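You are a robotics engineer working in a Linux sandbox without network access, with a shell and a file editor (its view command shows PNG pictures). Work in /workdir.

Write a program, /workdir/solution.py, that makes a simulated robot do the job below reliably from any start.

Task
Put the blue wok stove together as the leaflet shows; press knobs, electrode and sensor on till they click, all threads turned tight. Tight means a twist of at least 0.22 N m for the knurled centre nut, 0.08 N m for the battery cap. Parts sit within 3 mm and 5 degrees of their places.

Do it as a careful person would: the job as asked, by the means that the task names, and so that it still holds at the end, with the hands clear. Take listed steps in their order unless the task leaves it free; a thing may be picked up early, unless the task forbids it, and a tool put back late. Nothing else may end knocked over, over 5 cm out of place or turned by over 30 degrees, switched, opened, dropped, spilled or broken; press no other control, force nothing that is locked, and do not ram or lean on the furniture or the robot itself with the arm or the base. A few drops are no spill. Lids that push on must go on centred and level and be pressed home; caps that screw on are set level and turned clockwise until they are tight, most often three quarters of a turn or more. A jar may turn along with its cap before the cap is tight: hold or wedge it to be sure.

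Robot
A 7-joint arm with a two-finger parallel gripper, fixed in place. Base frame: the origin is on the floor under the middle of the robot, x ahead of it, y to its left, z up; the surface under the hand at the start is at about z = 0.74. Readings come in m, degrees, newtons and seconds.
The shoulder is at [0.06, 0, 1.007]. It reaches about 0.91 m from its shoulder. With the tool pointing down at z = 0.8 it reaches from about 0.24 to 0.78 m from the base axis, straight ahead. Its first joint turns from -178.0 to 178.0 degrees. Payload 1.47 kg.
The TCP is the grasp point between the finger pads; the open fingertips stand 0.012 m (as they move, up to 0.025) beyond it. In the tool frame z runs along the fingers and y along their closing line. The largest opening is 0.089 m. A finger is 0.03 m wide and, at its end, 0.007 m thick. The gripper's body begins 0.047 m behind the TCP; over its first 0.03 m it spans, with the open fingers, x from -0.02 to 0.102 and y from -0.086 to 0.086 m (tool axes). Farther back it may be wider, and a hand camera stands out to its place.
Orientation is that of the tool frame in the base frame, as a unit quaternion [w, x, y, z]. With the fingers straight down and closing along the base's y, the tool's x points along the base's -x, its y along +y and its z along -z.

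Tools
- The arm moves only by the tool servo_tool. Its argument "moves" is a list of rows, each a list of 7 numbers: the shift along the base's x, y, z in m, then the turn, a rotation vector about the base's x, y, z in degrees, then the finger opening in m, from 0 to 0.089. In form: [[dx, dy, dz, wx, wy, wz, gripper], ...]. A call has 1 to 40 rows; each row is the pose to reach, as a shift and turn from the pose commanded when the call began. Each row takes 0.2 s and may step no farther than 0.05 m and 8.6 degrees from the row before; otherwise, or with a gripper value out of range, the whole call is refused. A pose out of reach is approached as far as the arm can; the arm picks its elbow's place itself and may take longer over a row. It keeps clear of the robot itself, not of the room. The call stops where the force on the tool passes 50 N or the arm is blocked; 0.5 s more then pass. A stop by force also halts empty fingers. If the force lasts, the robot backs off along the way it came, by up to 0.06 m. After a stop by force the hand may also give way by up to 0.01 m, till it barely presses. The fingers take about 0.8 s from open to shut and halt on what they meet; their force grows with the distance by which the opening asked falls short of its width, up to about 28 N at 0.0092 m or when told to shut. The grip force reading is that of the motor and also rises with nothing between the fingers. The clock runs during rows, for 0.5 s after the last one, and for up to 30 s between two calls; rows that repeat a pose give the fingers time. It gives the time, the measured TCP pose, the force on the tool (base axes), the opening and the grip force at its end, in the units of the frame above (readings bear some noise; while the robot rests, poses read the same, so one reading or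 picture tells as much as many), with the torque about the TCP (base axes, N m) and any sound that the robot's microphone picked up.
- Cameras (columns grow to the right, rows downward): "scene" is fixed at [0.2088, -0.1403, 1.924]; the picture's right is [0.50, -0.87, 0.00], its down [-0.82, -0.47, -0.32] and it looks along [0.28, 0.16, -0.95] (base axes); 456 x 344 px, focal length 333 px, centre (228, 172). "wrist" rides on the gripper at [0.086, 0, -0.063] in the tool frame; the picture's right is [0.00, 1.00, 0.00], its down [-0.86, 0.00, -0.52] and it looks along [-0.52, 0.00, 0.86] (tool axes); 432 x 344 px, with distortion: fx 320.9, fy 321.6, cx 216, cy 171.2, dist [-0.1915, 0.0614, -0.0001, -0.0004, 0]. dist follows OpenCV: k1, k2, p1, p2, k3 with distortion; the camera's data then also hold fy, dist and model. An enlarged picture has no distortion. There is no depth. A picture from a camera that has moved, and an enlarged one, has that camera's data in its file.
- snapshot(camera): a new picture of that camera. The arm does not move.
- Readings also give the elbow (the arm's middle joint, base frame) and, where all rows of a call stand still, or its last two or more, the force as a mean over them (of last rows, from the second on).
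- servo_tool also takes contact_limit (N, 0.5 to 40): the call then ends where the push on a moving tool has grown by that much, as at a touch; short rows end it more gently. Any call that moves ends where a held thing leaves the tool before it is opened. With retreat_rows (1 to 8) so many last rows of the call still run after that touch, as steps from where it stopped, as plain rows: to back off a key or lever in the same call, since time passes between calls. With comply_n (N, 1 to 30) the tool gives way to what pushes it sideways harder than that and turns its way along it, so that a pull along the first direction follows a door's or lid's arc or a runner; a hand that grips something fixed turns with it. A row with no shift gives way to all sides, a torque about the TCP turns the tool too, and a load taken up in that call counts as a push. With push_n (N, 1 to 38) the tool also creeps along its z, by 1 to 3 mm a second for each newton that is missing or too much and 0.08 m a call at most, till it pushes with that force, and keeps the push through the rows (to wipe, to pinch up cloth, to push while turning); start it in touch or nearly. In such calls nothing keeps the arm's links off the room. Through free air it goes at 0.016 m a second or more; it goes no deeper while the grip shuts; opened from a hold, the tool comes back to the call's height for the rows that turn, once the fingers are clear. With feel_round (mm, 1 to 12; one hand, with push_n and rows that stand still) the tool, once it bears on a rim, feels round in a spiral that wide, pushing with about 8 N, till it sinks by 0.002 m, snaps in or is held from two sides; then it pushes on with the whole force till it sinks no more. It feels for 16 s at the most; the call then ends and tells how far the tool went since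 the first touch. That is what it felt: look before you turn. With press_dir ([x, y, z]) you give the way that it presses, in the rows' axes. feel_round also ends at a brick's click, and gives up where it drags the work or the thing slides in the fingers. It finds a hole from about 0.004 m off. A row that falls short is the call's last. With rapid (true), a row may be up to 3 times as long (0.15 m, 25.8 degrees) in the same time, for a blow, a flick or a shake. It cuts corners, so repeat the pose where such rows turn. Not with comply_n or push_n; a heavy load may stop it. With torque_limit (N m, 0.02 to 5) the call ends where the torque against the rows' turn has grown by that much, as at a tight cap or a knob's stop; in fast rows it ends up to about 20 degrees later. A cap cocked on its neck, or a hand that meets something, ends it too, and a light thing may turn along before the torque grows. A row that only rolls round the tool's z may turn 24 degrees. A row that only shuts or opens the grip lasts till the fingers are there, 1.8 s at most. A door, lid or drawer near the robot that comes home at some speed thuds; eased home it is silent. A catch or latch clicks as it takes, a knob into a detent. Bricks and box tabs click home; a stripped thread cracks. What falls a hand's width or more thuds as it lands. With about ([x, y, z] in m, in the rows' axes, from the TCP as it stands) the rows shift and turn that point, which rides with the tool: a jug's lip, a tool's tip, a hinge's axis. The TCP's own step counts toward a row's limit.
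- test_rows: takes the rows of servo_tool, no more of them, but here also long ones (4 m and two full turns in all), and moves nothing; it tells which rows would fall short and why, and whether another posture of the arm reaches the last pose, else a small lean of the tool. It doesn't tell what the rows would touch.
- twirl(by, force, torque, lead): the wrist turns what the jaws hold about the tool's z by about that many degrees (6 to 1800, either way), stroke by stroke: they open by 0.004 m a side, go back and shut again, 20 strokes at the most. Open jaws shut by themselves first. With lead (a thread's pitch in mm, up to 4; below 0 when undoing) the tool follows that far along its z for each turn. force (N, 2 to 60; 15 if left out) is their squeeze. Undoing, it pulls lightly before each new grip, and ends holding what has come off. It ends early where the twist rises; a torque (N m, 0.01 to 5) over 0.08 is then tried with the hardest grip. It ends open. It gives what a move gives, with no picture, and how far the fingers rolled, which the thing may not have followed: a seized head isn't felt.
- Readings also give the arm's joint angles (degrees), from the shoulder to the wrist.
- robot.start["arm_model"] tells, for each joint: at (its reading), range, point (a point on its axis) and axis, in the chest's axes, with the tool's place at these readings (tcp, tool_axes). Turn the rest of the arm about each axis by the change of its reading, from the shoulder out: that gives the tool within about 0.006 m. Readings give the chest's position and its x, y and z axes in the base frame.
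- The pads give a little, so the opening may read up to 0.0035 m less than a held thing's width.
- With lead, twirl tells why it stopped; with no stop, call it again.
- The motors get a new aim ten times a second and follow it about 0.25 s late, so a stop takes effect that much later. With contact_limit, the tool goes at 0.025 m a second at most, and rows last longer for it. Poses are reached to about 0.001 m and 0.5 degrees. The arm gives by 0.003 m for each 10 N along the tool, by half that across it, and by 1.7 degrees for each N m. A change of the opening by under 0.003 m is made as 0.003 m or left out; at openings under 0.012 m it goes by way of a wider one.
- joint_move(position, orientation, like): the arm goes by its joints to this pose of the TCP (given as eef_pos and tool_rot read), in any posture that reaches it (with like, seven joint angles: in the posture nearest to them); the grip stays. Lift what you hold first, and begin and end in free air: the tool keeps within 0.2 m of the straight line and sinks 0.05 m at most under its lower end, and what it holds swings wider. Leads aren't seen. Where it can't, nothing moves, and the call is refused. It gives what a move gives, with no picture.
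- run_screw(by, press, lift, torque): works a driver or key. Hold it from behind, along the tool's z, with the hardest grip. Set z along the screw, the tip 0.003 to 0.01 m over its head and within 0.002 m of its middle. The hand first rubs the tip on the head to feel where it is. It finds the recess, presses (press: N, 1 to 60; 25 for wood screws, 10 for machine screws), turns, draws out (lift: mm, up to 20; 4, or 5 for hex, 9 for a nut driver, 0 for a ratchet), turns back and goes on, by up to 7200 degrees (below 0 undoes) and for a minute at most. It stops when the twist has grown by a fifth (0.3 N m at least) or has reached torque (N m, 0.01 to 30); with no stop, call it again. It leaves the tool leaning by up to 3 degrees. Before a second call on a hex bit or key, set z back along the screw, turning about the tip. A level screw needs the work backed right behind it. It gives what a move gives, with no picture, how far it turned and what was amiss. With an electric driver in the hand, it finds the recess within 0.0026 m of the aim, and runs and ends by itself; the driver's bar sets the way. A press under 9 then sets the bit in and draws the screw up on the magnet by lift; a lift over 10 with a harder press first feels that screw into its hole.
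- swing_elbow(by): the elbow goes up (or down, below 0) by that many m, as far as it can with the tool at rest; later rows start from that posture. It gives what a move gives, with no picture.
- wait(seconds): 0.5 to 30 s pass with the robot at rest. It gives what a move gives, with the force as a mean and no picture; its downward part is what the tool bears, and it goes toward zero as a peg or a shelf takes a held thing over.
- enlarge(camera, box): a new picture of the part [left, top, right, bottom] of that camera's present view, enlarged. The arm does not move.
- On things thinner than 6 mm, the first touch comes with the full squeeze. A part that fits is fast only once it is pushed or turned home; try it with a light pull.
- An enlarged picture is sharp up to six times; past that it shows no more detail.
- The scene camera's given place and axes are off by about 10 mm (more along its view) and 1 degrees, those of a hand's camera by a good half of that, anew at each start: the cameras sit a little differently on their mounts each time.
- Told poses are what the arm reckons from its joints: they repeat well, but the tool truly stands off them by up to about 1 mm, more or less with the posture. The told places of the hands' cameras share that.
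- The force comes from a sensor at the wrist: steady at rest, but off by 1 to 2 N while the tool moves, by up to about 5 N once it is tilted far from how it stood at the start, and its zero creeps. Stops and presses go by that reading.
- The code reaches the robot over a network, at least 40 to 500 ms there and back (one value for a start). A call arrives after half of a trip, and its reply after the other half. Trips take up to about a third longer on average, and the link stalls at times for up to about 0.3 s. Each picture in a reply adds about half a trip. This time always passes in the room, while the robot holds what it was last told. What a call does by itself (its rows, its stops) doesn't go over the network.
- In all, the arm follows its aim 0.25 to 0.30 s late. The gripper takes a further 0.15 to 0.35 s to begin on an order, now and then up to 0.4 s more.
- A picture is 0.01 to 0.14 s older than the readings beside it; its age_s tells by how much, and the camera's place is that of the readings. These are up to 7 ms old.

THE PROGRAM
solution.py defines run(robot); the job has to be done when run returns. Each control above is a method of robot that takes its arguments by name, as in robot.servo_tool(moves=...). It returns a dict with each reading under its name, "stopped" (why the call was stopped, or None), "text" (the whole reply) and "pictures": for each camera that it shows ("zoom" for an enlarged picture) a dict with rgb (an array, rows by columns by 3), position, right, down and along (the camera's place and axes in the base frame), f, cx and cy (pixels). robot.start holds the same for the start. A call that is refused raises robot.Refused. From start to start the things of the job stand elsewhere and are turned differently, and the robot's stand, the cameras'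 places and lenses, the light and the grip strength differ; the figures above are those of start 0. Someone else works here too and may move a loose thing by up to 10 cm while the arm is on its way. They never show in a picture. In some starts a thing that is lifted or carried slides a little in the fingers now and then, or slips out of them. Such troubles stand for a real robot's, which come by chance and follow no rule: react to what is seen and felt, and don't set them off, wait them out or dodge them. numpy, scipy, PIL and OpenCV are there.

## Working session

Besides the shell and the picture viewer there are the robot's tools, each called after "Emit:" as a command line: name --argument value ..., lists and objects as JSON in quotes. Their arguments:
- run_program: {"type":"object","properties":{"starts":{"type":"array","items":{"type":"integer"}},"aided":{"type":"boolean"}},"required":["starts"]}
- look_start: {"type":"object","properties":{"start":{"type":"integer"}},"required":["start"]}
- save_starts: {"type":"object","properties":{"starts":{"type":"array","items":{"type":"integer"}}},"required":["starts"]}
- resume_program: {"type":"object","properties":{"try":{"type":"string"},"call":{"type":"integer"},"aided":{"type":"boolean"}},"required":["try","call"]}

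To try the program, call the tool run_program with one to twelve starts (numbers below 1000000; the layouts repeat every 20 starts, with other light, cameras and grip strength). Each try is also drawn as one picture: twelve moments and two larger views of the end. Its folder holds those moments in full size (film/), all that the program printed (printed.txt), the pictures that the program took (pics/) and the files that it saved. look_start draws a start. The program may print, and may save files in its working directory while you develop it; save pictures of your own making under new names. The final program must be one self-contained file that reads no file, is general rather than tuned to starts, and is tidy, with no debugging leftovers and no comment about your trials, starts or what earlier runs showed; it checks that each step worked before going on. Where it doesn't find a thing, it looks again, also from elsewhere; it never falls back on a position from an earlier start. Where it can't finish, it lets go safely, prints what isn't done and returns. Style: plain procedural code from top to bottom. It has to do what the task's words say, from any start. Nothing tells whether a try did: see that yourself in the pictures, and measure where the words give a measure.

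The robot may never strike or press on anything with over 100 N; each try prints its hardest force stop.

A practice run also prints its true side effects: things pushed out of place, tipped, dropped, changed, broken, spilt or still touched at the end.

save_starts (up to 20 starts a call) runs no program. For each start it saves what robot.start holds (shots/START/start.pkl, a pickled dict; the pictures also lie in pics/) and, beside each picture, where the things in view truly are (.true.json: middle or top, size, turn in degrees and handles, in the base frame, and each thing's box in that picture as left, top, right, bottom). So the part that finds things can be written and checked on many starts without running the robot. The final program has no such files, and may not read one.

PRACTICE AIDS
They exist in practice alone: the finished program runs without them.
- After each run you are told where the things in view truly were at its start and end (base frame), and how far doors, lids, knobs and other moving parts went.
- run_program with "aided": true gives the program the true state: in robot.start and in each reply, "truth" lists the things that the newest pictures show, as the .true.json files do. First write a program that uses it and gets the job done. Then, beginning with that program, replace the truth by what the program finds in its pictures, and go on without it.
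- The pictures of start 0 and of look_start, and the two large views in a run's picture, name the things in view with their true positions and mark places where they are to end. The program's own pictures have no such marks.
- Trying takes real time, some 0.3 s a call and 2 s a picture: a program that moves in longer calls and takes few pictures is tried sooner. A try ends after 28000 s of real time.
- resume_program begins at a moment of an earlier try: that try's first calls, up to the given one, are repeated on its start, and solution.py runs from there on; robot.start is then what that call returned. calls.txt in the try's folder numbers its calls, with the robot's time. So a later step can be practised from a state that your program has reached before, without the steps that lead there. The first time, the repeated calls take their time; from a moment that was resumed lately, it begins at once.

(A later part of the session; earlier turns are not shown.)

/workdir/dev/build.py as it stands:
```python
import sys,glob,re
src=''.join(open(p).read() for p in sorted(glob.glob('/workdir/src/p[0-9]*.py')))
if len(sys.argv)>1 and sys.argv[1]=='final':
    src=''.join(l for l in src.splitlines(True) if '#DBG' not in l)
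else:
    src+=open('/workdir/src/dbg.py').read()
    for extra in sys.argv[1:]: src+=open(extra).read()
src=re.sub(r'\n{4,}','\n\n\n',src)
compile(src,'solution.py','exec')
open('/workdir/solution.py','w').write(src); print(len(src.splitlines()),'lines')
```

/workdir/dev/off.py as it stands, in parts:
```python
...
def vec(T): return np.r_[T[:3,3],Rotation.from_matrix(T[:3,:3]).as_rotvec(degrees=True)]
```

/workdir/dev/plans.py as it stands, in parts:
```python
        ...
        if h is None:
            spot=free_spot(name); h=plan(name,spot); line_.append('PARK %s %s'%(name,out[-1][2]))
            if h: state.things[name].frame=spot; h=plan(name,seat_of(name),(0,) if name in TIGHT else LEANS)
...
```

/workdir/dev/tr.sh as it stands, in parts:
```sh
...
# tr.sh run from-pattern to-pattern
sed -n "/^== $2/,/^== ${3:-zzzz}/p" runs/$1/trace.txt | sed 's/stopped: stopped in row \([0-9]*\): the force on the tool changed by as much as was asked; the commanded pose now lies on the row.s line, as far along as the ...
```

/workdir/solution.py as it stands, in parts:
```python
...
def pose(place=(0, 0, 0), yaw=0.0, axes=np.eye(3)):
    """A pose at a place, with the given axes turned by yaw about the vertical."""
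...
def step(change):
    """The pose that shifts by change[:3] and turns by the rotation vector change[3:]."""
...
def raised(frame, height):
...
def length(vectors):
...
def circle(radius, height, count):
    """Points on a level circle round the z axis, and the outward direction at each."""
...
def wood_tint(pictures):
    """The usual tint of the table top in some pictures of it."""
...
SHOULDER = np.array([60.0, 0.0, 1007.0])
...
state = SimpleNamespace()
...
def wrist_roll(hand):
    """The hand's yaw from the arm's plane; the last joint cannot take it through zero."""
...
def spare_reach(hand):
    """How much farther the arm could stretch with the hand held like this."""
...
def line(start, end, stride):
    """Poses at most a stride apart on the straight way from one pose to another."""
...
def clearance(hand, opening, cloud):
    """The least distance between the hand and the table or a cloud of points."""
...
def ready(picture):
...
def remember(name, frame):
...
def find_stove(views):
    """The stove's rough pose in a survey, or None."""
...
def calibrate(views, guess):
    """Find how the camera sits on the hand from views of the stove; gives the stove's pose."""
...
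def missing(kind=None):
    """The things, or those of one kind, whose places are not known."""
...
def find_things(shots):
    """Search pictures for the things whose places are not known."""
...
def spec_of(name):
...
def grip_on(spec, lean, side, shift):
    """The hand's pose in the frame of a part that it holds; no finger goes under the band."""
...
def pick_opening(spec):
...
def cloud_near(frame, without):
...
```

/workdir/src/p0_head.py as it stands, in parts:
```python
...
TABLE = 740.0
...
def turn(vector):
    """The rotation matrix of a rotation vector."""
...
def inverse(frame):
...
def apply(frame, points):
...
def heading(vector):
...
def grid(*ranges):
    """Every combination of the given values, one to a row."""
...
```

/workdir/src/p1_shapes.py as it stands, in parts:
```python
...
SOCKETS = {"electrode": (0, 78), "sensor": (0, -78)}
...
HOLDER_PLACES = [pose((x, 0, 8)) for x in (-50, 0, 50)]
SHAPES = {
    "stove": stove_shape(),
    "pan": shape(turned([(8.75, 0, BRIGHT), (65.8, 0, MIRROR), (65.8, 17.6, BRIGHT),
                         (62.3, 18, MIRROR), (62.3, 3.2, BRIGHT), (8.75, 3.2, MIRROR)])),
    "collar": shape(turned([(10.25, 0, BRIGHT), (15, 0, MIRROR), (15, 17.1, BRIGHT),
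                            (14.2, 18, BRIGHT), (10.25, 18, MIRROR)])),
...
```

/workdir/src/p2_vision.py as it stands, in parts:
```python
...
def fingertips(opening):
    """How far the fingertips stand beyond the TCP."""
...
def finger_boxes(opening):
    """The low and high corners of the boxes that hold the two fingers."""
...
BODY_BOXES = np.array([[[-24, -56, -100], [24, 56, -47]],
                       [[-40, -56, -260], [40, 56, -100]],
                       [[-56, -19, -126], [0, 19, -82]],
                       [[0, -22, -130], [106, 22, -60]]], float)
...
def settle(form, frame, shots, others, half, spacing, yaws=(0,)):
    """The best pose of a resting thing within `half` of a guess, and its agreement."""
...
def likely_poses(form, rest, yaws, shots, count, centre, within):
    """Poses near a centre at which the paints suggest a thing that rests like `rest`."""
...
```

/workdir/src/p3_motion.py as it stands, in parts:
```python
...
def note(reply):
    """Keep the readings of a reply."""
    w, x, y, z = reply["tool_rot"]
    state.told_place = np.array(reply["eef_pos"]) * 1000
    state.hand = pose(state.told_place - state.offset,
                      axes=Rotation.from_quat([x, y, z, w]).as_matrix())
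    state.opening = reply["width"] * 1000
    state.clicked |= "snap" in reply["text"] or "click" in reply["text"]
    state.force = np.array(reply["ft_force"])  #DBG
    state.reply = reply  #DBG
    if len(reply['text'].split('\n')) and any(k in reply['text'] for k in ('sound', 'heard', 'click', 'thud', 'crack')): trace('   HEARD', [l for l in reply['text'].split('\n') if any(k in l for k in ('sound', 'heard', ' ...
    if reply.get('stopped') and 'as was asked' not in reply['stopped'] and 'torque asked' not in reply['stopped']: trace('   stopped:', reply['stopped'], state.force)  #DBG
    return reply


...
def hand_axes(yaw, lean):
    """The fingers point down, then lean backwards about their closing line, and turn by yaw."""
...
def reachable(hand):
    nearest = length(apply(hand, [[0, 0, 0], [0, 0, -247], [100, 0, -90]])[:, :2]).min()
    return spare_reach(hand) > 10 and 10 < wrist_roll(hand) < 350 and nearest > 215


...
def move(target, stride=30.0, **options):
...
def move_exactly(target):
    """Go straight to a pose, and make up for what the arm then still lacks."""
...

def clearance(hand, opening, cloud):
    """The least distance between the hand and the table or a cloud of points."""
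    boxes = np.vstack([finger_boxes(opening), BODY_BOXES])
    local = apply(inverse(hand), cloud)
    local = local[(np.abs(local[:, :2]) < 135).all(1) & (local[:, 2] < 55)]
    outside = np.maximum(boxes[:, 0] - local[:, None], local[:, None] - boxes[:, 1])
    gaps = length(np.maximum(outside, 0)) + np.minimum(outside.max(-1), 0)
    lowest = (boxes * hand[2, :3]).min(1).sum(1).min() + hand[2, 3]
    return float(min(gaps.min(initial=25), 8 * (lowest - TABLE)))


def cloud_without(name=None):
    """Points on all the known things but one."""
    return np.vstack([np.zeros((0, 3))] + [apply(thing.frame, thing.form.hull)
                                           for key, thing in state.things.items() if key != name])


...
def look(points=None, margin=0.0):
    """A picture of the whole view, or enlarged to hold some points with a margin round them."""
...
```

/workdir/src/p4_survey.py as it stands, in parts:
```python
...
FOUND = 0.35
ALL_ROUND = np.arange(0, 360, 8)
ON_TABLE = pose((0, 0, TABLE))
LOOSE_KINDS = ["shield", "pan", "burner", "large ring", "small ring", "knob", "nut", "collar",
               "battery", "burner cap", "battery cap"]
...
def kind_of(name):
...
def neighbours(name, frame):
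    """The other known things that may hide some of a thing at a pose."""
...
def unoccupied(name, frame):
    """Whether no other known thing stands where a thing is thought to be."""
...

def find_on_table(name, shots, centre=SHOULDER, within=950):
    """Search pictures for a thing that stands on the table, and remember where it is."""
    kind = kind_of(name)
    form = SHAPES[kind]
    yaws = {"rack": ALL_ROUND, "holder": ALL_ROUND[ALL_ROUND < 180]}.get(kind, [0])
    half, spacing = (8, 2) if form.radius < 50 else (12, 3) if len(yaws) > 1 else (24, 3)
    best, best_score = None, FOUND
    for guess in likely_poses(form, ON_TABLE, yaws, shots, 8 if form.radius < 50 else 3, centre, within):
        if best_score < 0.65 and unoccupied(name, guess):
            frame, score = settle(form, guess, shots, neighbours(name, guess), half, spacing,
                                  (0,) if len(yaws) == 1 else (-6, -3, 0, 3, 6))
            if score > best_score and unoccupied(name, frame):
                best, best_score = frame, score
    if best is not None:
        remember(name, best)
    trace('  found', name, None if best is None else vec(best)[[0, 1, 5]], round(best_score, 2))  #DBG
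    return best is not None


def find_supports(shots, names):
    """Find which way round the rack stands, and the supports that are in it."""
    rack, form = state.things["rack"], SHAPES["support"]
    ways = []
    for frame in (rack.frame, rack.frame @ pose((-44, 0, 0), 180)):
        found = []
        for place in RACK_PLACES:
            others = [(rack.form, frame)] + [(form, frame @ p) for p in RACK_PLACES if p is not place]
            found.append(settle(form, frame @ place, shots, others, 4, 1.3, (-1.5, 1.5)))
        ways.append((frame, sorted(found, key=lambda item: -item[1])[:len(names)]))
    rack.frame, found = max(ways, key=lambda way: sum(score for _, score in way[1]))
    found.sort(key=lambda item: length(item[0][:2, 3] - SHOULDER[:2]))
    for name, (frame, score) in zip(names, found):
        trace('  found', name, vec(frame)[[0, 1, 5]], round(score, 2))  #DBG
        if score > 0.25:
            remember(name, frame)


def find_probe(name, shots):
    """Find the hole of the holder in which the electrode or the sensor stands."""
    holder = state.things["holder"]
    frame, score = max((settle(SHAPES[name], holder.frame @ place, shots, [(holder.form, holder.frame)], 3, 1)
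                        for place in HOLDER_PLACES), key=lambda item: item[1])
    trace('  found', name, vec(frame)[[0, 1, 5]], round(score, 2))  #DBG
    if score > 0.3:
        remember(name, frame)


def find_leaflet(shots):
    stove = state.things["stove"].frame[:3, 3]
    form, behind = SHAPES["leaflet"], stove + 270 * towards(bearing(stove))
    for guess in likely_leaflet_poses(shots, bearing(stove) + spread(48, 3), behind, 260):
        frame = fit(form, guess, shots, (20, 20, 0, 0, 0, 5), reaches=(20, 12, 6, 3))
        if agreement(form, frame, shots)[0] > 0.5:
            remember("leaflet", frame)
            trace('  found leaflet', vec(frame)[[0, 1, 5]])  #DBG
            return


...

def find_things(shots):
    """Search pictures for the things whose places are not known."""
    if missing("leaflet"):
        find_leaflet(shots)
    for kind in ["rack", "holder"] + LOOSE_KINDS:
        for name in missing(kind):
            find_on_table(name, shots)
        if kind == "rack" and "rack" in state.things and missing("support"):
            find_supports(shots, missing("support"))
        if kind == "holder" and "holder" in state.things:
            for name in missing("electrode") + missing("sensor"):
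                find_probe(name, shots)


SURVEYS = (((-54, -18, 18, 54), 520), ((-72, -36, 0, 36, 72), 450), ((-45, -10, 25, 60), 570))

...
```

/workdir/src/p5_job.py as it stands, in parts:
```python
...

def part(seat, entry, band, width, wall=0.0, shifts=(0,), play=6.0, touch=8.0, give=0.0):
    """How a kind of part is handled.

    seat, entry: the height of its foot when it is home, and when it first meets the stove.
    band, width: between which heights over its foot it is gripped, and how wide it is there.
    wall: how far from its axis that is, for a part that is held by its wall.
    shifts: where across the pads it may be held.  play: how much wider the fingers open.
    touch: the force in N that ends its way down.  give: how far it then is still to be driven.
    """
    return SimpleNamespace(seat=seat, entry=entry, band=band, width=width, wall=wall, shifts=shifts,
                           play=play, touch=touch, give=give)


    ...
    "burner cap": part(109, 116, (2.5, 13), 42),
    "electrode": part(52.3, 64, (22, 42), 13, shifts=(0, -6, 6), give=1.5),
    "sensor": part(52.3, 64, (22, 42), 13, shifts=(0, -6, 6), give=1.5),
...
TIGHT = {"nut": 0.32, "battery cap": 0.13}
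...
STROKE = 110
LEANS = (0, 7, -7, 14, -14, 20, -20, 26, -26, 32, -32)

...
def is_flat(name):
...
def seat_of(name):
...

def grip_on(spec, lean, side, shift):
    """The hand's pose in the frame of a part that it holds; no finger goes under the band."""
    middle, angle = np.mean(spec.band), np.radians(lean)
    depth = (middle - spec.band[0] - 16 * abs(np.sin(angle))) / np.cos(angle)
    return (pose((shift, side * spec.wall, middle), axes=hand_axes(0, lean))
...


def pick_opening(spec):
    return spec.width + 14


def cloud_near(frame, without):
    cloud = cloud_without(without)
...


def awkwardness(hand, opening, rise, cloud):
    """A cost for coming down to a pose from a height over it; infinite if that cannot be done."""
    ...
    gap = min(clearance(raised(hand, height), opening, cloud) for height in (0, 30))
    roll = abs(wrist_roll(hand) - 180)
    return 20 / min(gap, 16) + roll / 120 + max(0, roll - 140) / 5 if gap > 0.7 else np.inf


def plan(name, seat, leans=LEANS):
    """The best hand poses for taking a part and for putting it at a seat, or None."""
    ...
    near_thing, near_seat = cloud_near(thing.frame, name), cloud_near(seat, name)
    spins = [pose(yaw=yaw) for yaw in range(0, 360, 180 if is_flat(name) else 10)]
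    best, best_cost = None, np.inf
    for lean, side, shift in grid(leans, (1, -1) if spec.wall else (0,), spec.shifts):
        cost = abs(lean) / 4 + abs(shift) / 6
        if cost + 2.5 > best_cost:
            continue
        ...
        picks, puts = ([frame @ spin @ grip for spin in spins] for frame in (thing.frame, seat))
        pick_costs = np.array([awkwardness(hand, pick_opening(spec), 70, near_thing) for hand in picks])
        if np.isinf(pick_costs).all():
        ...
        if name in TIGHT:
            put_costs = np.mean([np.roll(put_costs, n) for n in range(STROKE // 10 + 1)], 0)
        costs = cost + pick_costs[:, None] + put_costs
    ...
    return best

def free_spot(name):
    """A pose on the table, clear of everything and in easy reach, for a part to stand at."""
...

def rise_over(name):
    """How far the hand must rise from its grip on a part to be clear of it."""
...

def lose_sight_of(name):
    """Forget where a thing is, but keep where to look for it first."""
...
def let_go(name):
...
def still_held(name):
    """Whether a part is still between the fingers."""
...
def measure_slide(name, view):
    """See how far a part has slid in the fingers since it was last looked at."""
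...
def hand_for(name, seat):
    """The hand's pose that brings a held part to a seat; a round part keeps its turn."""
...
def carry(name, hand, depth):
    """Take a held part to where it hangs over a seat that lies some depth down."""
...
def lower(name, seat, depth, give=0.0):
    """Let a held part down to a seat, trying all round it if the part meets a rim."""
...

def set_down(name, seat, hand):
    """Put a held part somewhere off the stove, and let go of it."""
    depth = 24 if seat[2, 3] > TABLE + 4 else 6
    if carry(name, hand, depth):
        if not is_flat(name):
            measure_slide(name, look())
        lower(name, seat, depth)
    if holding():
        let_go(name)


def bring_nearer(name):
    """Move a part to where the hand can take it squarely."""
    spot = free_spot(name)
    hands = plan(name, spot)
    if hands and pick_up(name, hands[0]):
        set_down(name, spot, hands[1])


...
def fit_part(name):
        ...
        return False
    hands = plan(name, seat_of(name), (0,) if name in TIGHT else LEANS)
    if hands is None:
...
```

```bash
cd /workdir && (python3 dev/plans.py 2 3 4 5 6 7 8 9 > /tmp/p1.txt 2>&1 &) ; cat > /tmp/t2.py <<'E'
import pickle,glob,sys,time,os
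os.chdir('/tmp')
exec(open('/workdir/solution.py').read())
trace=print
o={}; exec(open('/workdir/dev/off.py').read(),o)
for s,name in ((14,'shield'),(18,'burner cap')):
    state.things={}
    for k,T in pickle.load(open('/workdir/tmp/things%d.pkl'%s,'rb')).items(): remember(k,T)
    t=state.things[name]; spec=spec_of(name); print(s,name,vec(t.frame),length(t.frame[:2,3]-SHOULDER[:2]),'leaflet',vec(state.things['leaflet'].frame))
    print([(k,round(length(v.frame[:2,3]-t.frame[:2,3]))) for k,v in state.things.items() if length(v.frame[:2,3]-t.frame[:2,3])<200])
    cl=cloud_near(t.frame,name)
    for lean in (0,14,-14,20,26,-26,32,40):
      for side in ((1,-1) if spec.wall else (0,)):
        hs=[t.frame@pose(yaw=y)@grip_on(spec,lean,side,0) for y in range(0,360,10)]
        r=[(round(spare_reach(raised(h,70))),round(clearance(h,pick_opening(spec),cl),1),round(wrist_roll(h))) for h in hs]
        print(lean,side,sorted(r)[-3:])
s=1
L,T=o['survey_log'](s)
state.things={}
for l in L: l['pic']['opening']=l['width']*1000
state.calibration=np.eye(4); state.wood=wood_tint([l['pic'] for l in L if l['name']=='tile'])
Z=[ready(l['pic']) for l in L if l['name']=='tile']; views=[Z[i:i+4] for i in range(0,16,4)]
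st=find_stove(views)
st=calibrate(views+[[ready(l['pic'])] for l in L if l['name']=='stove'],st); remember('stove',st)
find_things(Z); print(missing()); print([(k,vec(f)) for k,f in T if k=='support'])
E
python3 /tmp/t2.py 2>&1 | cut -c1-250; sleep 100; cat /tmp/p1.txt
```

```text
14 shield [694.16 609.56 740.     0.     0.     0.  ] 879.6154625430742 leaflet [733.1  271.4  740.     0.     0.    -1.17]
[('shield', 0)]
0 1 [(-71, 25.0, 74), (-69, 25.0, 97), (-68, 25.0, 86)]
0 -1 [(-71, 25.0, 254), (-69, 25.0, 277), (-68, 25.0, 266)]
14 1 [(-51, 25.0, 138), (-49, 25.0, 115), (-48, 25.0, 126)]
14 -1 [(-50, 25.0, 225), (-50, 25.0, 248), (-48, 25.0, 236)]
-14 1 [(-50, 25.0, 45), (-50, 25.0, 68), (-48, 25.0, 56)]
-14 -1 [(-51, 25.0, 318), (-49, 25.0, 295), (-48, 25.0, 306)]
20 1 [(-35, 25.0, 148), (-32, 25.0, 125), (-31, 25.0, 137)]
20 -1 [(-34, 25.0, 214), (-33, 25.0, 238), (-31, 25.0, 226)]
26 1 [(-17, 25.0, 123), (-14, 25.0, 147), (-13, 25.0, 135)]
26 -1 [(-19, 25.0, 240), (-13, 25.0, 215), (-13, 25.0, 228)]
-26 1 [(-19, 25.0, 60), (-13, 25.0, 35), (-13, 25.0, 48)]
-26 -1 [(-17, 25.0, 303), (-14, 25.0, 327), (-13, 25.0, 315)]
32 1 [(1, 25.0, 159), (5, 25.0, 134), (6, 25.0, 146)]
32 -1 [(2, 25.0, 204), (4, 25.0, 229), (6, 25.0, 217)]
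40 1 [(25, 25.0, 132), (26, 25.0, 158), (29, 25.0, 145)]
40 -1 [(23, 25.0, 231), (27, 25.0, 205), (29, 25.0, 218)]
18 burner cap [ 710.23 -333.46  740.      0.      0.      0.  ] 730.7497184311012 leaflet [782.76 128.53 740.     0.     0.     3.87]
[('rack', 82), ('support 1', 113), ('support 2', 90), ('support 3', 78), ('support 4', 81), ('burner cap', 0)]
0 0 [(-10, -1.9, 147), (-10, -1.9, 237), (-10, -1.8, 227)]
14 0 [(53, -15.0, 166), (54, -12.8, 188), (54, -11.9, 177)]
-14 0 [(53, -21.8, 346), (54, -21.9, 357), (54, -17.8, 8)]
20 0 [(78, -18.5, 165), (80, -17.5, 188), (81, -15.4, 177)]
26 0 [(102, -20.4, 165), (104, -16.9, 189), (105, -18.7, 177)]
-26 0 [(102, -21.9, 345), (104, -21.7, 9), (105, -21.7, 357)]
32 0 [(124, -22.9, 164), (127, -20.4, 189), (128, -22.1, 176)]
40 0 [(150, -21.5, 163), (153, -23.9, 189), (154, -23.6, 176)]
stove [528.03  -8.9  739.17   0.19   0.63   0.68] 0.70899425885845
  view [528.02  -8.91 739.17   0.17   0.64   0.68] 0.7089045686535421
  view [529.21 -10.01 738.96  -0.09   0.44   0.74] 0.7154155352586808
  view [526.34  -8.99 738.43   0.36   0.52   0.83] 0.621113793565972
  view [527.94  -9.55 738.41  -0.14   0.57   0.84] 0.6553101289127923
  view [528.33  -8.44 738.53  -0.22   0.19   0.82] 0.6249047041202728
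  view [527.26  -7.16 738.5    0.47  -0.15   0.97] 0.6068416309210629
calibrated [ 0.9   2.67 -0.67  0.2  -0.2  -0.41] [ 1.04  2.18 -0.29  0.14 -0.23 -0.41] [527.7   -8.45 740.     0.     0.     1.1 ] [0.67]
  found leaflet [788.02 -86.19  -1.8 ]
  found rack [  11.2  -551.64   90.4 ] 0.56
  found support 1 [  25.44 -555.44   91.72] 0.02
  found support 2 [  61.77 -556.63   88.9 ] 0.0
  found support 3 [  -5.59 -555.28   91.79] 0.08
  found support 4 [ -38.05 -554.5    88.78] 0.06
  found holder [ 431.37 -370.3   103.45] 0.84
  found electrode [ 419.28 -321.84  103.45] 0.42
  found sensor [ 431.07 -370.52  103.45] 0.52
  found shield [615.42 332.45   0.  ] 0.84
  found pan [411.84 241.17   0.  ] 0.92
  found burner [ 562.77 -234.89    0.  ] 0.76
  found large ring [413.95 410.14   0.  ] 0.89
  found small ring [708.49 169.61   0.  ] 0.78
  found knob 1 [ 427.4  -201.97    0.  ] 0.86
  found knob 2 [ 357.86 -235.72    0.  ] 0.85
  found knob 3 [ 368.75 -530.49    0.  ] 0.84
  found nut [ 355.27 -338.91    0.  ] 0.85
  found collar [582.12 146.77   0.  ] 0.73
  found battery [ 586.49 -387.82    0.  ] 0.68
  found burner cap [ 567.45 -473.26    0.  ] 0.68
  found battery cap [ 538.7  -343.34    0.  ] 0.56
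['support 1', 'support 2', 'support 3', 'support 4']
[('support', array([ 773.66, -373.79,  752.  ,    0.  ,    0.  ,  -28.  ])), ('support', array([ 756.66, -405.79,  752.  ,    0.  ,    0.  ,  -28.  ])), ('support', array([ 739.66, -437.79,  752.  ,    0.  ,    0.  ,  -28.  ])), ('support', array([ 7
2 [] | support 1 L14 r205/215 c9.0/12.6 | support 2 L20 r209/130 c8.9/13.0 | support 3 L20 r212/306 c8.6/13.0 | support 4 L26 r215/38 c25.0/13.4
3 [] | burner cap L14 r199/176 c17.7/9.4 | PARK battery cap [7.0, 0.0, 0.0, 177.0, 237.0, 25.0, 25.0]
```

```bash
cd /workdir && cat /tmp/p1.txt; cat > /tmp/t2.py <<'E'
import pickle,glob,sys,time,os
os.chdir('/tmp')
exec(open('/workdir/solution.py').read())
trace=print
o={}; exec(open('/workdir/dev/off.py').read(),o)
for s,name in ((18,'burner cap'),):
    state.things={}
    for k,T in pickle.load(open('/workdir/tmp/things%d.pkl'%s,'rb')).items(): remember(k,T)
    t=state.things[name]; spec=spec_of(name)
    cl=cloud_near(t.frame,name)
    for lean in (0,4,7,-7,14,-14,20,-20,26,32):
      for shift in (0,-9,9):
        hs=[t.frame@pose(yaw=y)@grip_on(spec,lean,0,shift) for y in range(0,360,5)]
        r=[(round(min(spare_reach(h),spare_reach(raised(h,38)))),round(clearance(h,pick_opening(spec),cl),1),round(wrist_roll(h))) for h in hs]
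        print(lean,shift,sorted([x for x in r if x[1]>0.7])[-3:])
L,T=o['survey_log'](1); L2,T2=o['survey_log'](18)
o['mont']([l['pic']['rgb'][:,:,::-1] for l in L if l['name']=='tile'][:8]+[l['pic']['rgb'][:,:,::-1] for l in L2 if l['name']=='tile'][4:8],4,'/workdir/tmp/a.png')
E
python3 /tmp/t2.py 2>&1 | cut -c1-250; python3 -c "
import cv2; i=cv2.imread('/workdir/tmp/a.png'); cv2.imwrite('/workdir/tmp/a.png',cv2.resize(i,None,fx=.7,fy=.7,interpolation=cv2.INTER_AREA))"
```

```text
2 [] | support 1 L14 r205/215 c9.0/12.6 | support 2 L20 r209/130 c8.9/13.0 | support 3 L20 r212/306 c8.6/13.0 | support 4 L26 r215/38 c25.0/13.4
3 [] | burner cap L14 r199/176 c17.7/9.4 | PARK battery cap [7.0, 0.0, 0.0, 177.0, 237.0, 25.0, 25.0]
4 [] | battery L14 r178/183 c25.0/5.1
0 0 []
0 -9 [(-10, 3.9, 251), (-9, 2.4, 261), (-9, 5.0, 256)]
0 9 [(-9, 2.3, 81)]
4 0 []
4 -9 []
4 9 [(-12, 2.3, 80), (-9, 4.4, 85)]
7 0 [(-13, 2.3, 80), (-10, 1.3, 85)]
7 -9 []
7 9 [(-11, 5.3, 84), (-7, 3.3, 89), (-3, 1.4, 94)]
-7 0 [(-16, 7.5, 255), (-13, 4.5, 260), (-10, 1.3, 265)]
-7 -9 [(-11, 5.3, 264), (-7, 3.3, 269), (-3, 1.4, 274)]
-7 9 [(-17, 2.6, 245), (-15, 2.5, 250), (-13, 0.8, 255)]
14 0 [(-13, 5.2, 82), (-8, 2.7, 87), (-2, 2.3, 92)]
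14 -9 [(-17, 2.3, 78), (-12, 3.7, 83)]
14 9 [(-8, 5.4, 86), (-2, 3.1, 91), (5, 1.0, 96)]
-14 0 [(-13, 5.2, 262), (-8, 2.7, 267), (-2, 2.3, 272)]
-14 -9 [(-8, 5.4, 266), (-2, 3.1, 271), (5, 1.0, 276)]
-14 9 [(-22, 7.5, 253), (-17, 4.8, 258), (-12, 3.7, 263)]
20 0 [(-9, 5.7, 85), (-1, 3.5, 90), (7, 1.4, 95)]
20 -9 [(-9, 2.9, 86), (-1, 2.9, 91), (6, 1.0, 96)]
20 9 [(-10, 7.8, 84), (-1, 5.0, 89), (8, 1.4, 94)]
-20 0 [(-9, 5.7, 265), (-1, 3.5, 270), (7, 1.4, 275)]
-20 -9 [(-10, 7.8, 264), (-1, 5.0, 269), (8, 1.4, 274)]
-20 9 [(-9, 2.9, 266), (-1, 2.9, 271), (6, 1.0, 276)]
26 0 [(-12, 8.1, 83), (-1, 4.7, 88), (9, 2.1, 93)]
26 -9 [(-11, 6.0, 84), (-1, 4.0, 88), (9, 1.9, 93)]
26 9 [(-13, 12.3, 82), (-2, 7.2, 87), (10, 3.1, 92)]
32 0 [(-16, 10.6, 81), (-3, 6.6, 86), (10, 2.8, 91)]
32 -9 [(-14, 6.6, 82), (-2, 4.7, 86), (10, 2.8, 91)]
32 9 [(-4, 10.7, 85), (10, 4.8, 90), (23, 0.9, 95)]
```

View /workdir/tmp/a.png

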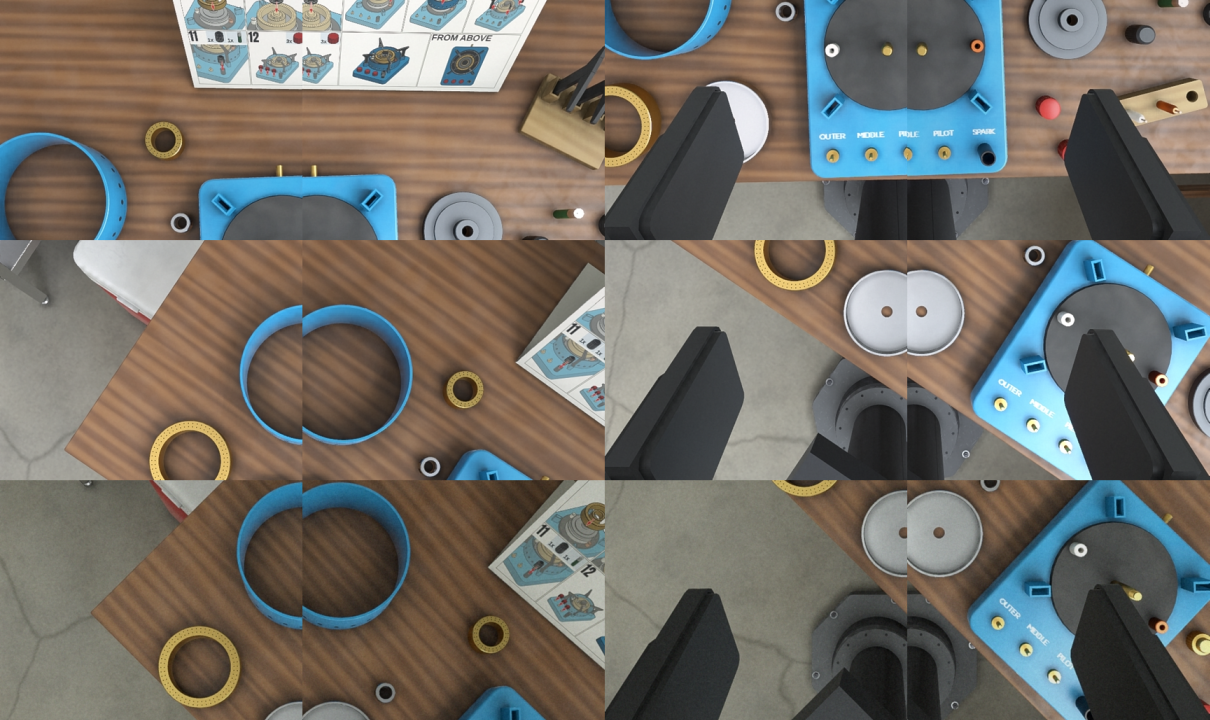

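```bash
cd /workdir && cat /tmp/p1.txt | tail -5; python3 - <<'E'
p=open('/workdir/src/p4_survey.py').read()
a=p.index('def find_on_table'); b=p.index('def find_supports')
p=p[:a]+'''def standing_poses(name, shots):
    """The poses, best first, at which pictures show a thing standing on the table."""
    kind = kind_of(name)
    form = SHAPES[kind]
    yaws = {"rack": ALL_ROUND, "holder": ALL_ROUND[ALL_ROUND < 180]}.get(kind, [0])
    half, spacing = (8, 2) if form.radius < 50 else (12, 3) if len(yaws) > 1 else (24, 3)
    found = []
    for guess in likely_poses(form, ON_TABLE, yaws, shots, 8 if form.radius < 50 else 5, SHOULDER, 950):
        if unoccupied(name, guess):
            frame, score = settle(form, guess, shots, neighbours(name, guess), half, spacing,
                                  (0,) if len(yaws) == 1 else (-6, -3, 0, 3, 6))
            if score > FOUND and unoccupied(name, frame):
                found.append((score, frame))
                if score > 0.65:
                    break
    trace('  found', name, [(vec(frame)[[0, 1, 5]], round(score, 2)) for score, frame in found])  #DBG
    return [frame for _, frame in sorted(found, key=lambda item: -item[0])]


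'''+p[b:]
a=p.index('def find_things'); b=p.index('SURVEYS =')
p=p[:a]+'''def find_stand(name, kinds, find_contents, shots):
    """Find the rack or the holder, which is known by its contents, and find those."""
    wanted = sum((missing(kind) for kind in kinds), [])
    if name in state.things and wanted:
        find_contents(shots, wanted)
    elif name not in state.things:
        for frame in standing_poses(name, shots):
            remember(name, frame)
            find_contents(shots, wanted)
            if not wanted or any(content in state.things for content in wanted):
                break
            del state.things[name]


def find_things(shots):
    """Search pictures for the things whose places are not known."""
    if missing("leaflet"):
        find_leaflet(shots)
    find_stand("rack", ["support"], find_supports, shots)
    find_stand("holder", SOCKETS, find_probes, shots)
    for kind in LOOSE_KINDS:
        for name in missing(kind):
            for frame in standing_poses(name, shots)[:1]:
                remember(name, frame)


'''+p[b:]
a=p.index('def find_probe('); b=p.index('def find_leaflet')
p=p[:a]+'''def find_probes(shots, names):
    """Find the holes of the holder in which the electrode and the sensor stand."""
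    holder = state.things["holder"]
    for name in names:
        frame, score = max((settle(SHAPES[name], holder.frame @ place, shots, [(holder.form, holder.frame)], 3, 1)
                            for place in HOLDER_PLACES), key=lambda item: item[1])
        trace('  found', name, vec(frame)[[0, 1, 5]], round(score, 2))  #DBG
        if score > 0.3:
            remember(name, frame)


'''+p[b:]
open('/workdir/src/p4_survey.py','w').write(p)
p=open('/workdir/src/p5_job.py').read()
p=p.replace("wall=0.0, shifts=(0,), play","wall=0.0, play").replace(" shifts=shifts,\n                           play=play,"," play=play,\n                          ").replace("shifts=(0, -6, 6), ","")
p=p.replace("    shifts: where across the pads it may be held.  play","    play")
p=p.replace("26, -26, 32, -32)","26, -26, 32, -32, 38, 44, 50)\nSHIFTS = (0, 6, -6, 10, -10)")
p=p.replace('def plan(name, seat, leans=LEANS):','def plan(name, seat, square=False):')
p=p.replace('''    for lean, side, shift in grid(leans, (1, -1) if spec.wall else (0,), spec.shifts):
        cost = abs(lean) / 4 + abs(shift) / 6
''','''    grips = grid(LEANS, (1, -1), [0]) if spec.wall else grid(LEANS, [0], SHIFTS)
    for lean, side, shift in grips[:1] if square else grips:
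        cost = abs(lean) / 4 + abs(shift) / 4
''')
p=p.replace("180 if is_flat(name) else 10)]","180 if is_flat(name) else 5)]").replace("STROKE // 10","STROKE // 5")
p=p.replace("awkwardness(hand, pick_opening(spec), 70, near_thing)","awkwardness(hand, pick_opening(spec), rise_over(name), near_thing)")
p=p.replace("plan(name, seat_of(name), (0,) if name in TIGHT else LEANS)","plan(name, seat_of(name), square=name in TIGHT)")
p=p.replace('''    roll = abs(wrist_roll(hand) - 180)
    return 20 / min(gap, 16) + roll / 120 + max(0, roll - 140) / 5 if gap > 0.7 else np.inf
''','''    if gap < 0.7:
        return np.inf
    roll = abs(wrist_roll(hand) - 180)
    stretch = max(0, 15 - spare_reach(raised(hand, rise + 30)))
    return 20 / min(gap, 16) + roll / 120 + max(0, roll - 140) / 5 + stretch / 5
''')
a=p.index('def rise_over'); b=p.index('def lose_sight_of'); f=p[a:b]; p=p[:a]+p[b:]
p=p.replace('def cloud_near',f+'def cloud_near')
open('/workdir/src/p5_job.py','w').write(p)
p=open('/workdir/src/p3_motion.py').read()
p=p.replace("spare_reach(hand) > 10 and","spare_reach(hand) > 6 and")
open('/workdir/src/p3_motion.py','w').write(p)
E
sed -i 's/(0,) if name in TIGHT else LEANS/name in TIGHT/g' dev/plans.py; rm tmp/things1.pkl; python3 dev/build.py; (time python3 dev/plans.py 1 5 6 > /tmp/p1.txt 2>&1 ) 2>&1 | grep real & time python3 dev/plans.py 14 18 17; wait; cat /tmp/p1.txt
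```

```text
2 [] | support 1 L14 r205/215 c9.0/12.6 | support 2 L20 r209/130 c8.9/13.0 | support 3 L20 r212/306 c8.6/13.0 | support 4 L26 r215/38 c25.0/13.4
3 [] | burner cap L14 r199/176 c17.7/9.4 | PARK battery cap [7.0, 0.0, 0.0, 177.0, 237.0, 25.0, 25.0]
4 [] | battery L14 r178/183 c25.0/5.1
5 [] | battery L20 r206/181 c16.5/5.7
1707 lines
14 [] | shield L38 r199/162 c25.0/13.1
18 [] | burner cap L44 r88/182 c3.4/9.1
real	6m3.184s
17 [] | PARK battery cap [26.0, 0.0, 0.0, 195.0, 248.0, 6.1, 24.3]
1 [] | support 1 L26 r180/227 c9.2/13.4 | support 2 L26 r183/137 c9.1/13.4 | support 3 L26 r186/317 c8.9/13.4 | support 4 L26 r189/47 c25.0/13.4
5 [] | battery L20 r206/181 c16.5/5.7
6 []
6 []
7 [] | battery L14 r178/185 c22.9/5.1
8 [] | burner cap L14 r180/175 c25.0/9.4
9 [] | support 3 L14 r224/302 c9.0/12.6 | support 4 L-20 r48/219 c25.0/13.0
real	6m4.192s
user	9m9.461s
sys	0m1.516s
```

```bash
cd /workdir && python3 - <<'E'
p=open('/workdir/src/p5_job.py').read()
a=p.index('def plan('); b=p.index('def free_spot')
p=p[:a]+'''def grips_for(spec):
    """The ways to hold a part, each with a cost for leaning and for a small hold, cheapest first."""
    grips = []
    for lean, side, shift in grid(LEANS, (1, -1), [0]) if spec.wall else grid(LEANS, [0], SHIFTS):
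        grip = grip_on(spec, lean, side, shift)
        x, _, z = apply(inverse(grip), grid([0], [0], np.arange(*spec.band, 0.5))).T
        purchase = 0.5 * np.sum((np.abs(x) < 14.5) & (z < fingertips(spec.width)))
        if purchase >= 4:
            grips.append((abs(lean) / 4 + abs(shift) / 4 + 20 / purchase, grip))
    return sorted(grips, key=lambda item: item[0])


def plan(name, seat, square=False):
    """The best hand poses for taking a part and for putting it at a seat, or None."""
    thing, spec = state.things[name], spec_of(name)
    near_thing, near_seat = cloud_near(thing.frame, name), cloud_near(seat, name)
    spins = [pose(yaw=yaw) for yaw in range(0, 360, 180 if is_flat(name) else 5)]
    best, best_cost = None, np.inf
    for cost, grip in grips_for(spec)[:1 if square else None]:
        if cost + 5 > best_cost:
            break
        picks, puts = ([frame @ spin @ grip for spin in spins] for frame in (thing.frame, seat))
        pick_costs = np.array([awkwardness(hand, pick_opening(spec), rise_over(name), near_thing) for hand in picks])
        if np.isinf(pick_costs).all():
            continue
        put_costs = [awkwardness(hand, spec.width + spec.play, spec.entry - spec.seat + 25, near_seat)
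                     for hand in puts]
        if name in TIGHT:
            put_costs = np.mean([np.roll(put_costs, n) for n in range(STROKE // 5 + 1)], 0)
        costs = cost + pick_costs[:, None] + put_costs
        if is_flat(name):
            costs[~np.eye(2, dtype=bool)] = np.inf
        if costs.min() < best_cost:
            i, j = np.unravel_index(costs.argmin(), costs.shape)
            best, best_cost = (picks[i], puts[j]), costs.min()
            info = (round(np.degrees(np.arcsin(-grip[0, 2]))), np.sign(grip[1, 3]), round(apply(inverse(grip), [0, 0, np.mean(spec.band)])[0]), round(wrist_roll(picks[i])), round(wrist_roll(puts[j])), round(clearance(picks[i], pick_opening(spec), near_thing), 1), round(clearance(puts[j], spec.width + spec.play, near_seat), 1))  #DBG
    trace('  plan', name, best and [float(x) for x in info], round(best_cost, 1))  #DBG
    return best


'''+p[b:]
open('/workdir/src/p5_job.py','w').write(p)
p=open('/workdir/src/p3_motion.py').read()
a=p.index('def clearance('); b=p.index('def cloud_without')
p=p[:a]+'''def clearance(hand, opening, cloud):
    """The least distance, up to 25, between the hand and the table or a cloud of points."""
    boxes = np.vstack([finger_boxes(opening), BODY_BOXES])
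    local = (cloud - hand[:3, 3]) @ hand[:3, :3]
    x, y, z = local.T
    local = local[(np.abs(y) < 115) & (((np.abs(x) < 41) & (z < 50)) | ((np.abs(x) < 135) & (z < -22)))]
    outside = np.maximum(boxes[:, 0] - local[:, None], local[:, None] - boxes[:, 1])
    gaps = np.sqrt(np.einsum("ijk,ijk->ij", *[np.maximum(outside, 0)] * 2))
    lowest = (boxes * hand[2, :3]).min(1).sum(1).min() + hand[2, 3]
    return float(min(gaps.min(initial=25), 8 * (lowest - TABLE)))


'''+p[b:]
open('/workdir/src/p3_motion.py','w').write(p)
E
python3 dev/build.py; export OMP_NUM_THREADS=1; python3 -m cProfile -s tottime dev/plans.py 18 | head -16 | cut -c1-150
```

```text
1717 lines
18 [] | PARK burner cap None | NONE burner cap
         3068278 function calls (3035877 primitive calls) in 11.375 seconds

   Ordered by: internal time

   ncalls  tottime  percall  cumtime  percall filename:lineno(function)
    16208    6.166    0.000    7.951    0.000 <string>:823(clearance)
    16208    1.139    0.000    1.139    0.000 {built-in method numpy._core._multiarray_umath.c_einsum}
   161669    0.306    0.000    0.306    0.000 {method 'reduce' of 'numpy.ufunc' objects}
    35600    0.272    0.000    0.272    0.000 <string>:21(turn)
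    72727    0.271    0.000    0.448    0.000 _linalg.py:2623(norm)
    70030    0.257    0.000    0.315    0.000 <string>:52(apply)
    25498    0.204    0.000    0.819    0.000 <string>:725(spare_reach)
    68930    0.171    0.000    0.171    0.000 <string>:64(heading)
    35298    0.145    0.000    0.165    0.000 <string>:68(towards)
    33050    0.129    0.000    0.484    0.000 <string>:31(pose)
```

```bash
cd /workdir && cat > /tmp/t2.py <<'E'
import pickle,glob,sys,time,os
os.chdir('/tmp')
exec(open('/workdir/solution.py').read())
trace=print
s,name=18,'burner cap'
state.things={}
for k,T in pickle.load(open('/workdir/tmp/things%d.pkl'%s,'rb')).items(): remember(k,T)
t=state.things[name]; spec=spec_of(name); cl=cloud_near(t.frame,name)
im=np.full((700,700,3),255,np.uint8)
c=t.frame[:2,3]
def px(p): return (int(350-(p[1]-c[1])*1.6),int(350-(p[0]-c[0])*1.6))
for p in cl[np.argsort(cl[:,2])]:
    h=(p[2]-TABLE)/120; cv2.circle(im,px(p),2,(int(255*(1-min(h,1))),100,int(255*min(h,1))),-1)
cv2.circle(im,px(c),int(21*1.6),(0,0,0),2); cv2.line(im,px(c),px(SHOULDER),(0,160,0),1)
cv2.imwrite('/workdir/tmp/a.png',im)
for roll in (0,4,8,12,-4,-8,-12):
  for lean in (0,7,-7,14):
    best=[]
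    for shift in (0,10,-10):
        g=grip_on(spec,lean,0,shift); g=g@pose((0,0,20))@step([0,0,0,roll,0,0])@pose((0,0,-20))
        hs=[raised(t.frame@pose(yaw=y)@g,abs(np.sin(np.radians(roll)))*25) for y in range(0,360,5)]
        r=[(round(min(spare_reach(h),spare_reach(raised(h,38)))),round(clearance(h,pick_opening(spec),cl),1),round(wrist_roll(h)),shift) for h in hs]
        best+=[x for x in r if x[1]>0.7]
    print(roll,lean,sorted(best)[-2:])
E
python3 /tmp/t2.py
```

```text
0 0 [(-9, 2.3, 81, 10), (-9, 3.4, 261, -10)]
0 7 [(-7, 3.3, 89, 10), (-3, 2.4, 94, 10)]
0 -7 [(-7, 3.3, 269, -10), (-3, 2.4, 274, -10)]
0 14 [(-2, 2.3, 92, 0), (-2, 3.4, 91, 10)]
4 0 [(-18, 2.4, 184, -10), (-17, 1.0, 179, -10)]
4 7 [(-54, 5.0, 323, 10), (-53, 4.9, 319, 10)]
4 -7 [(-14, 1.1, 283, -10), (-10, 0.9, 288, -10)]
4 14 [(-66, 2.3, 325, -10), (4, 0.8, 82, 10)]
8 0 [(-20, 2.4, 185, -10), (-17, 1.0, 180, -10)]
8 7 [(-38, 1.5, 256, -10), (-35, 3.0, 251, -10)]
8 -7 [(-25, 3.9, 303, 10), (-15, 2.1, 307, 0)]
8 14 [(-40, 1.4, 269, -10), (-35, 0.8, 264, -10)]
12 0 [(-37, 1.3, 318, -10), (-17, 1.0, 181, -10)]
12 7 [(-45, 2.9, 242, -10), (-40, 0.8, 243, 0)]
12 -7 [(-22, 2.6, 156, -10), (-19, 2.1, 316, 0)]
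12 14 [(-42, 2.2, 255, -10), (-39, 0.9, 256, 0)]
-4 0 [(8, 2.9, 256, -10), (10, 1.6, 261, -10)]
-4 7 [(8, 1.8, 160, -10), (14, 1.4, 175, -10)]
-4 -7 [(8, 1.8, 264, -10), (9, 1.0, 265, 0)]
-4 14 [(-14, 1.1, 95, 10), (-9, 1.4, 101, 0)]
-8 0 [(3, 2.5, 209, -10), (6, 0.8, 214, -10)]
-8 7 [(12, 5.6, 173, -10), (15, 4.1, 178, -10)]
-8 -7 [(5, 1.7, 234, 0), (8, 4.1, 244, -10)]
-8 14 [(-11, 3.2, 109, 10), (-1, 1.9, 125, -10)]
-12 0 [(12, 2.5, 208, -10), (16, 0.8, 213, -10)]
-12 7 [(19, 3.2, 181, -10), (24, 0.9, 187, -10)]
-12 -7 [(19, 1.6, 239, -10), (25, 1.6, 244, -10)]
-12 14 [(-10, 3.5, 128, -10), (-3, 2.9, 133, -10)]
```

View /workdir/tmp/a.png

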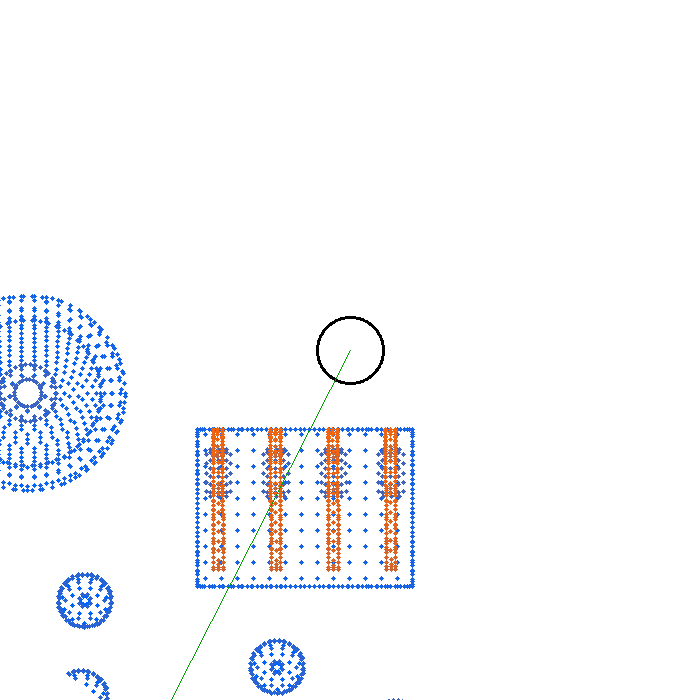

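```bash
cd /workdir && python3 - <<'E'
p=open('/workdir/src/p5_job.py').read()
a=p.index('def grip_on('); b=p.index('def pick_opening')
p=p[:a]+'''def grip_on(spec, lean, side, shift, cant):
    """The hand's pose in the frame of a part that it holds; no finger goes under the band."""
    middle, angle = np.mean(spec.band), np.radians(lean)
    depth = (middle - spec.band[0] - 16 * abs(np.sin(angle))) / np.cos(angle)
    height = middle + (spec.width / 2 + 7) * abs(np.sin(np.radians(cant)))
    return (pose((shift, side * spec.wall, height), axes=hand_axes(0, lean) @ turn([cant, 0, 0]))
            @ pose((0, 0, depth - fingertips(spec.width))))


'''+p[b:]
p=p.replace("def grips_for(spec):","def grips_for(spec, cants):")
p=p.replace('''    for lean, side, shift in grid(LEANS, (1, -1), [0]) if spec.wall else grid(LEANS, [0], SHIFTS):
        grip = grip_on(spec, lean, side, shift)
''','''    sides, shifts = ((1, -1), [0]) if spec.wall else ([0], SHIFTS)
    for lean, side, shift, cant in grid(LEANS, sides, shifts, cants):
        grip = grip_on(spec, lean, side, shift, cant)
''').replace("abs(shift) / 4 + 20 / purchase","abs(shift) / 4 + abs(cant) + 20 / purchase")
p=p.replace("def plan(name, seat, square=False):","def plan(name, seat, square=False, cants=(0,)):").replace("grips_for(spec)[","grips_for(spec, cants)[")
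p=p.replace("    hands = plan(name, spot)\n","    hands = plan(name, spot, cants=(0, 3, -3, 5, -5))\n")
p=p.replace("        if name in TIGHT:\n            put_costs","        if square:\n            put_costs")
a=p.index('def set_down('); b=p.index('def bring_nearer')
p=p[:a]+'''def set_down(name, seat, hand):
    """Put a held part on the table or back in its stand, and let go of it."""
    in_stand = seat[2, 3] > TABLE + 4
    if carry(name, hand, 24 if in_stand else 6):
        if not is_flat(name):
            measure_slide(name, look())
        if in_stand:
            lower(name, seat, 24)
        else:
            hand = hand_for(name, seat)
            move_exactly(raised(hand, 10))
            move(raised(hand, -4), 2, contact_limit=spec_of(name).touch)
    if name in state.things and still_held(name):
        let_go(name)
        state.things[name].frame = pose(seat[:3, 3], heading(seat[:3, 0]))


'''+p[b:]
open('/workdir/src/p5_job.py','w').write(p)
E
sed -i 's/h=plan(name,spot)/h=plan(name,spot,cants=(0,3,-3,5,-5))/' dev/plans.py; python3 dev/build.py; export OMP_NUM_THREADS=1; (python3 dev/plans.py 0 1 2 3 4 5 6 7 8 9 > /tmp/p1.txt 2>&1 &) ; time python3 dev/plans.py 10 11 12 13 14 15 16 17 18 19; cat /tmp/p1.txt
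```

```text
1725 lines
10 [] | shield L20 r131/208 c25.0/14.0
11 [] | burner L20 r180/181 c25.0/12.8 | PARK nut [14.0, 0.0, 0.0, 218.0, 179.0, 12.4, 25.0]
12 []
13 []
14 [] | shield L32 r217/163 c25.0/13.7
15 []
16 [] | PARK nut [7.0, 0.0, 0.0, 189.0, 180.0, 16.0, 25.0] | PARK battery cap [7.0, 0.0, 0.0, 178.0, 180.0, 25.0, 25.0]
17 [] | PARK battery cap [26.0, 0.0, 0.0, 195.0, 179.0, 6.1, 25.0]
18 [] | PARK burner cap [0.0, -1.0, -10.0, 235.0, 182.0, 3.6, 24.1]
19 [] | battery L14 r177/179 c25.0/5.1 | PARK battery cap [7.0, 0.0, 0.0, 180.0, 181.0, 25.0, 25.0]
0 []
1 [] | support 1 L26 r180/227 c9.2/13.4 | support 2 L26 r183/137 c9.1/13.4 | support 3 L26 r186/317 c8.9/13.4 | support 4 L26 r189/47 c25.0/13.4
2 [] | support 1 L14 r205/215 c9.0/12.6 | support 2 L20 r209/130 c8.9/13.0 | support 3 L20 r212/306 c8.6/13.0 | support 4 L26 r215/38 c25.0/13.4
3 [] | burner cap L14 r199/182 c17.7/9.4 | PARK battery cap [0.0, 0.0, 6.0, 182.0, 178.0, 25.0, 25.0]
4 []
5 [] | battery L20 r206/181 c16.5/5.7
6 []
7 [] | battery L14 r178/178 c22.9/5.1
8 [] | burner cap L14 r180/181 c25.0/9.4
9 [] | support 3 L14 r224/302 c9.0/12.6 | support 4 L20 r228/39 c25.0/13.0
real	1m10.703s
user	1m10.085s
sys	0m0.074s
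```

```bash
cd /workdir && cat > dev/sum.py <<'E'
# compact view of what was unusual in runs: sum.py prefix
import sys,glob,re,numpy as np
def nums(s): return [float(x) for x in re.findall(r'-?\d+\.?\d*(?:e-?\d+)?',s)]
for d in sorted(sum([glob.glob('/workdir/runs/%s*'%a) for a in sys.argv[1:]],[]),key=lambda d:(d.split('/')[-1][:3],int(d.split('start')[-1]))):
    try: lines=open(d+'/trace.txt').read().splitlines()
    except Exception: print(d,'no trace'); continue
    print('#',d.split('/')[-1],open(d+'/printed.txt').read().strip()[-100:].replace('\n',' ') if 1 else '',lines[-1])
    name='survey'; out={}
    for l in lines:
        l=re.sub(r'\s+',' ',l.strip()).replace('[ ','[').replace(' ]',']').replace('np.float64','').replace('array','')
        if l.startswith('=='): name=' '.join(l.split()[1:-1]); plans=0; low=0; continue
        o=out.setdefault(name,[]); k=l.split(' ')[0]; v=nums(l)
        if k=='plan':
            plans+=1
            if plans>1 or 'None' in l: o.append('PLAN'+(' None' if 'None' in l else ''))
        elif k=='hover':
            if v[3]<0.35 or max(map(abs,v[:2]))>2.5: o.append(l[:90])
        elif k=='down':
            if max(map(abs,v[:3]))>1.6: o.append(l)
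        elif k=='slide':
            t=nums(l.split('TRUE')[1]) if 'TRUE' in l else [0]*4
            if max(map(abs,v[:6]))>1.6 or max(v[6:8])<0.15 or 2.2<max(map(abs,t[:3]))<20: o.append('slide %s %s T%s'%(np.round(v[:6],1).tolist(),v[6:8],np.round(t[:4],1).tolist()))
        elif k=='stove' and name!='survey':
            if v[3]<0.35 or max(map(abs,v[:2]))>2: o.append(l)
        elif k=='lowered':
            if v[5]>2.5 or any(v[:2]): o.append('low%s h%s'%(v[:2],v[5]))
        elif k=='pushed':
            if v[0] not in (25,33): o.append(l)
        elif k=='screwed': 
            if v[1]!=2 or not (abs(v[0]-1480)<120 or abs(v[0]-740)<80): o.append(l)
        elif k=='ended':
            t=nums(l.split('TRUE')[1]) if 'TRUE' in l else [0]*4
            if np.linalg.norm(v[:3])>2.2 or v[3]>2.5 or v[4]<0.33 or (2.6<np.linalg.norm(t[:3])<20) or t[3]>2: o.append(l[:100])
        elif k=='HEARD':
            if 'snap' not in l: o.append(l)
        elif k in('LOST','MOVED','STOP','NOT','stopped:','File','Traceback') or 'Error' in k or k.isupper() and k!='END': o.append(l[:170])
        elif k=='found' and name!='survey': o.append(l[:120])
    for n,o in out.items():
        if o: print('  ',n+':',' | '.join(o[:int(__import__('os').environ.get('N',14))]))
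E
echo ok
```

```text
ok
```

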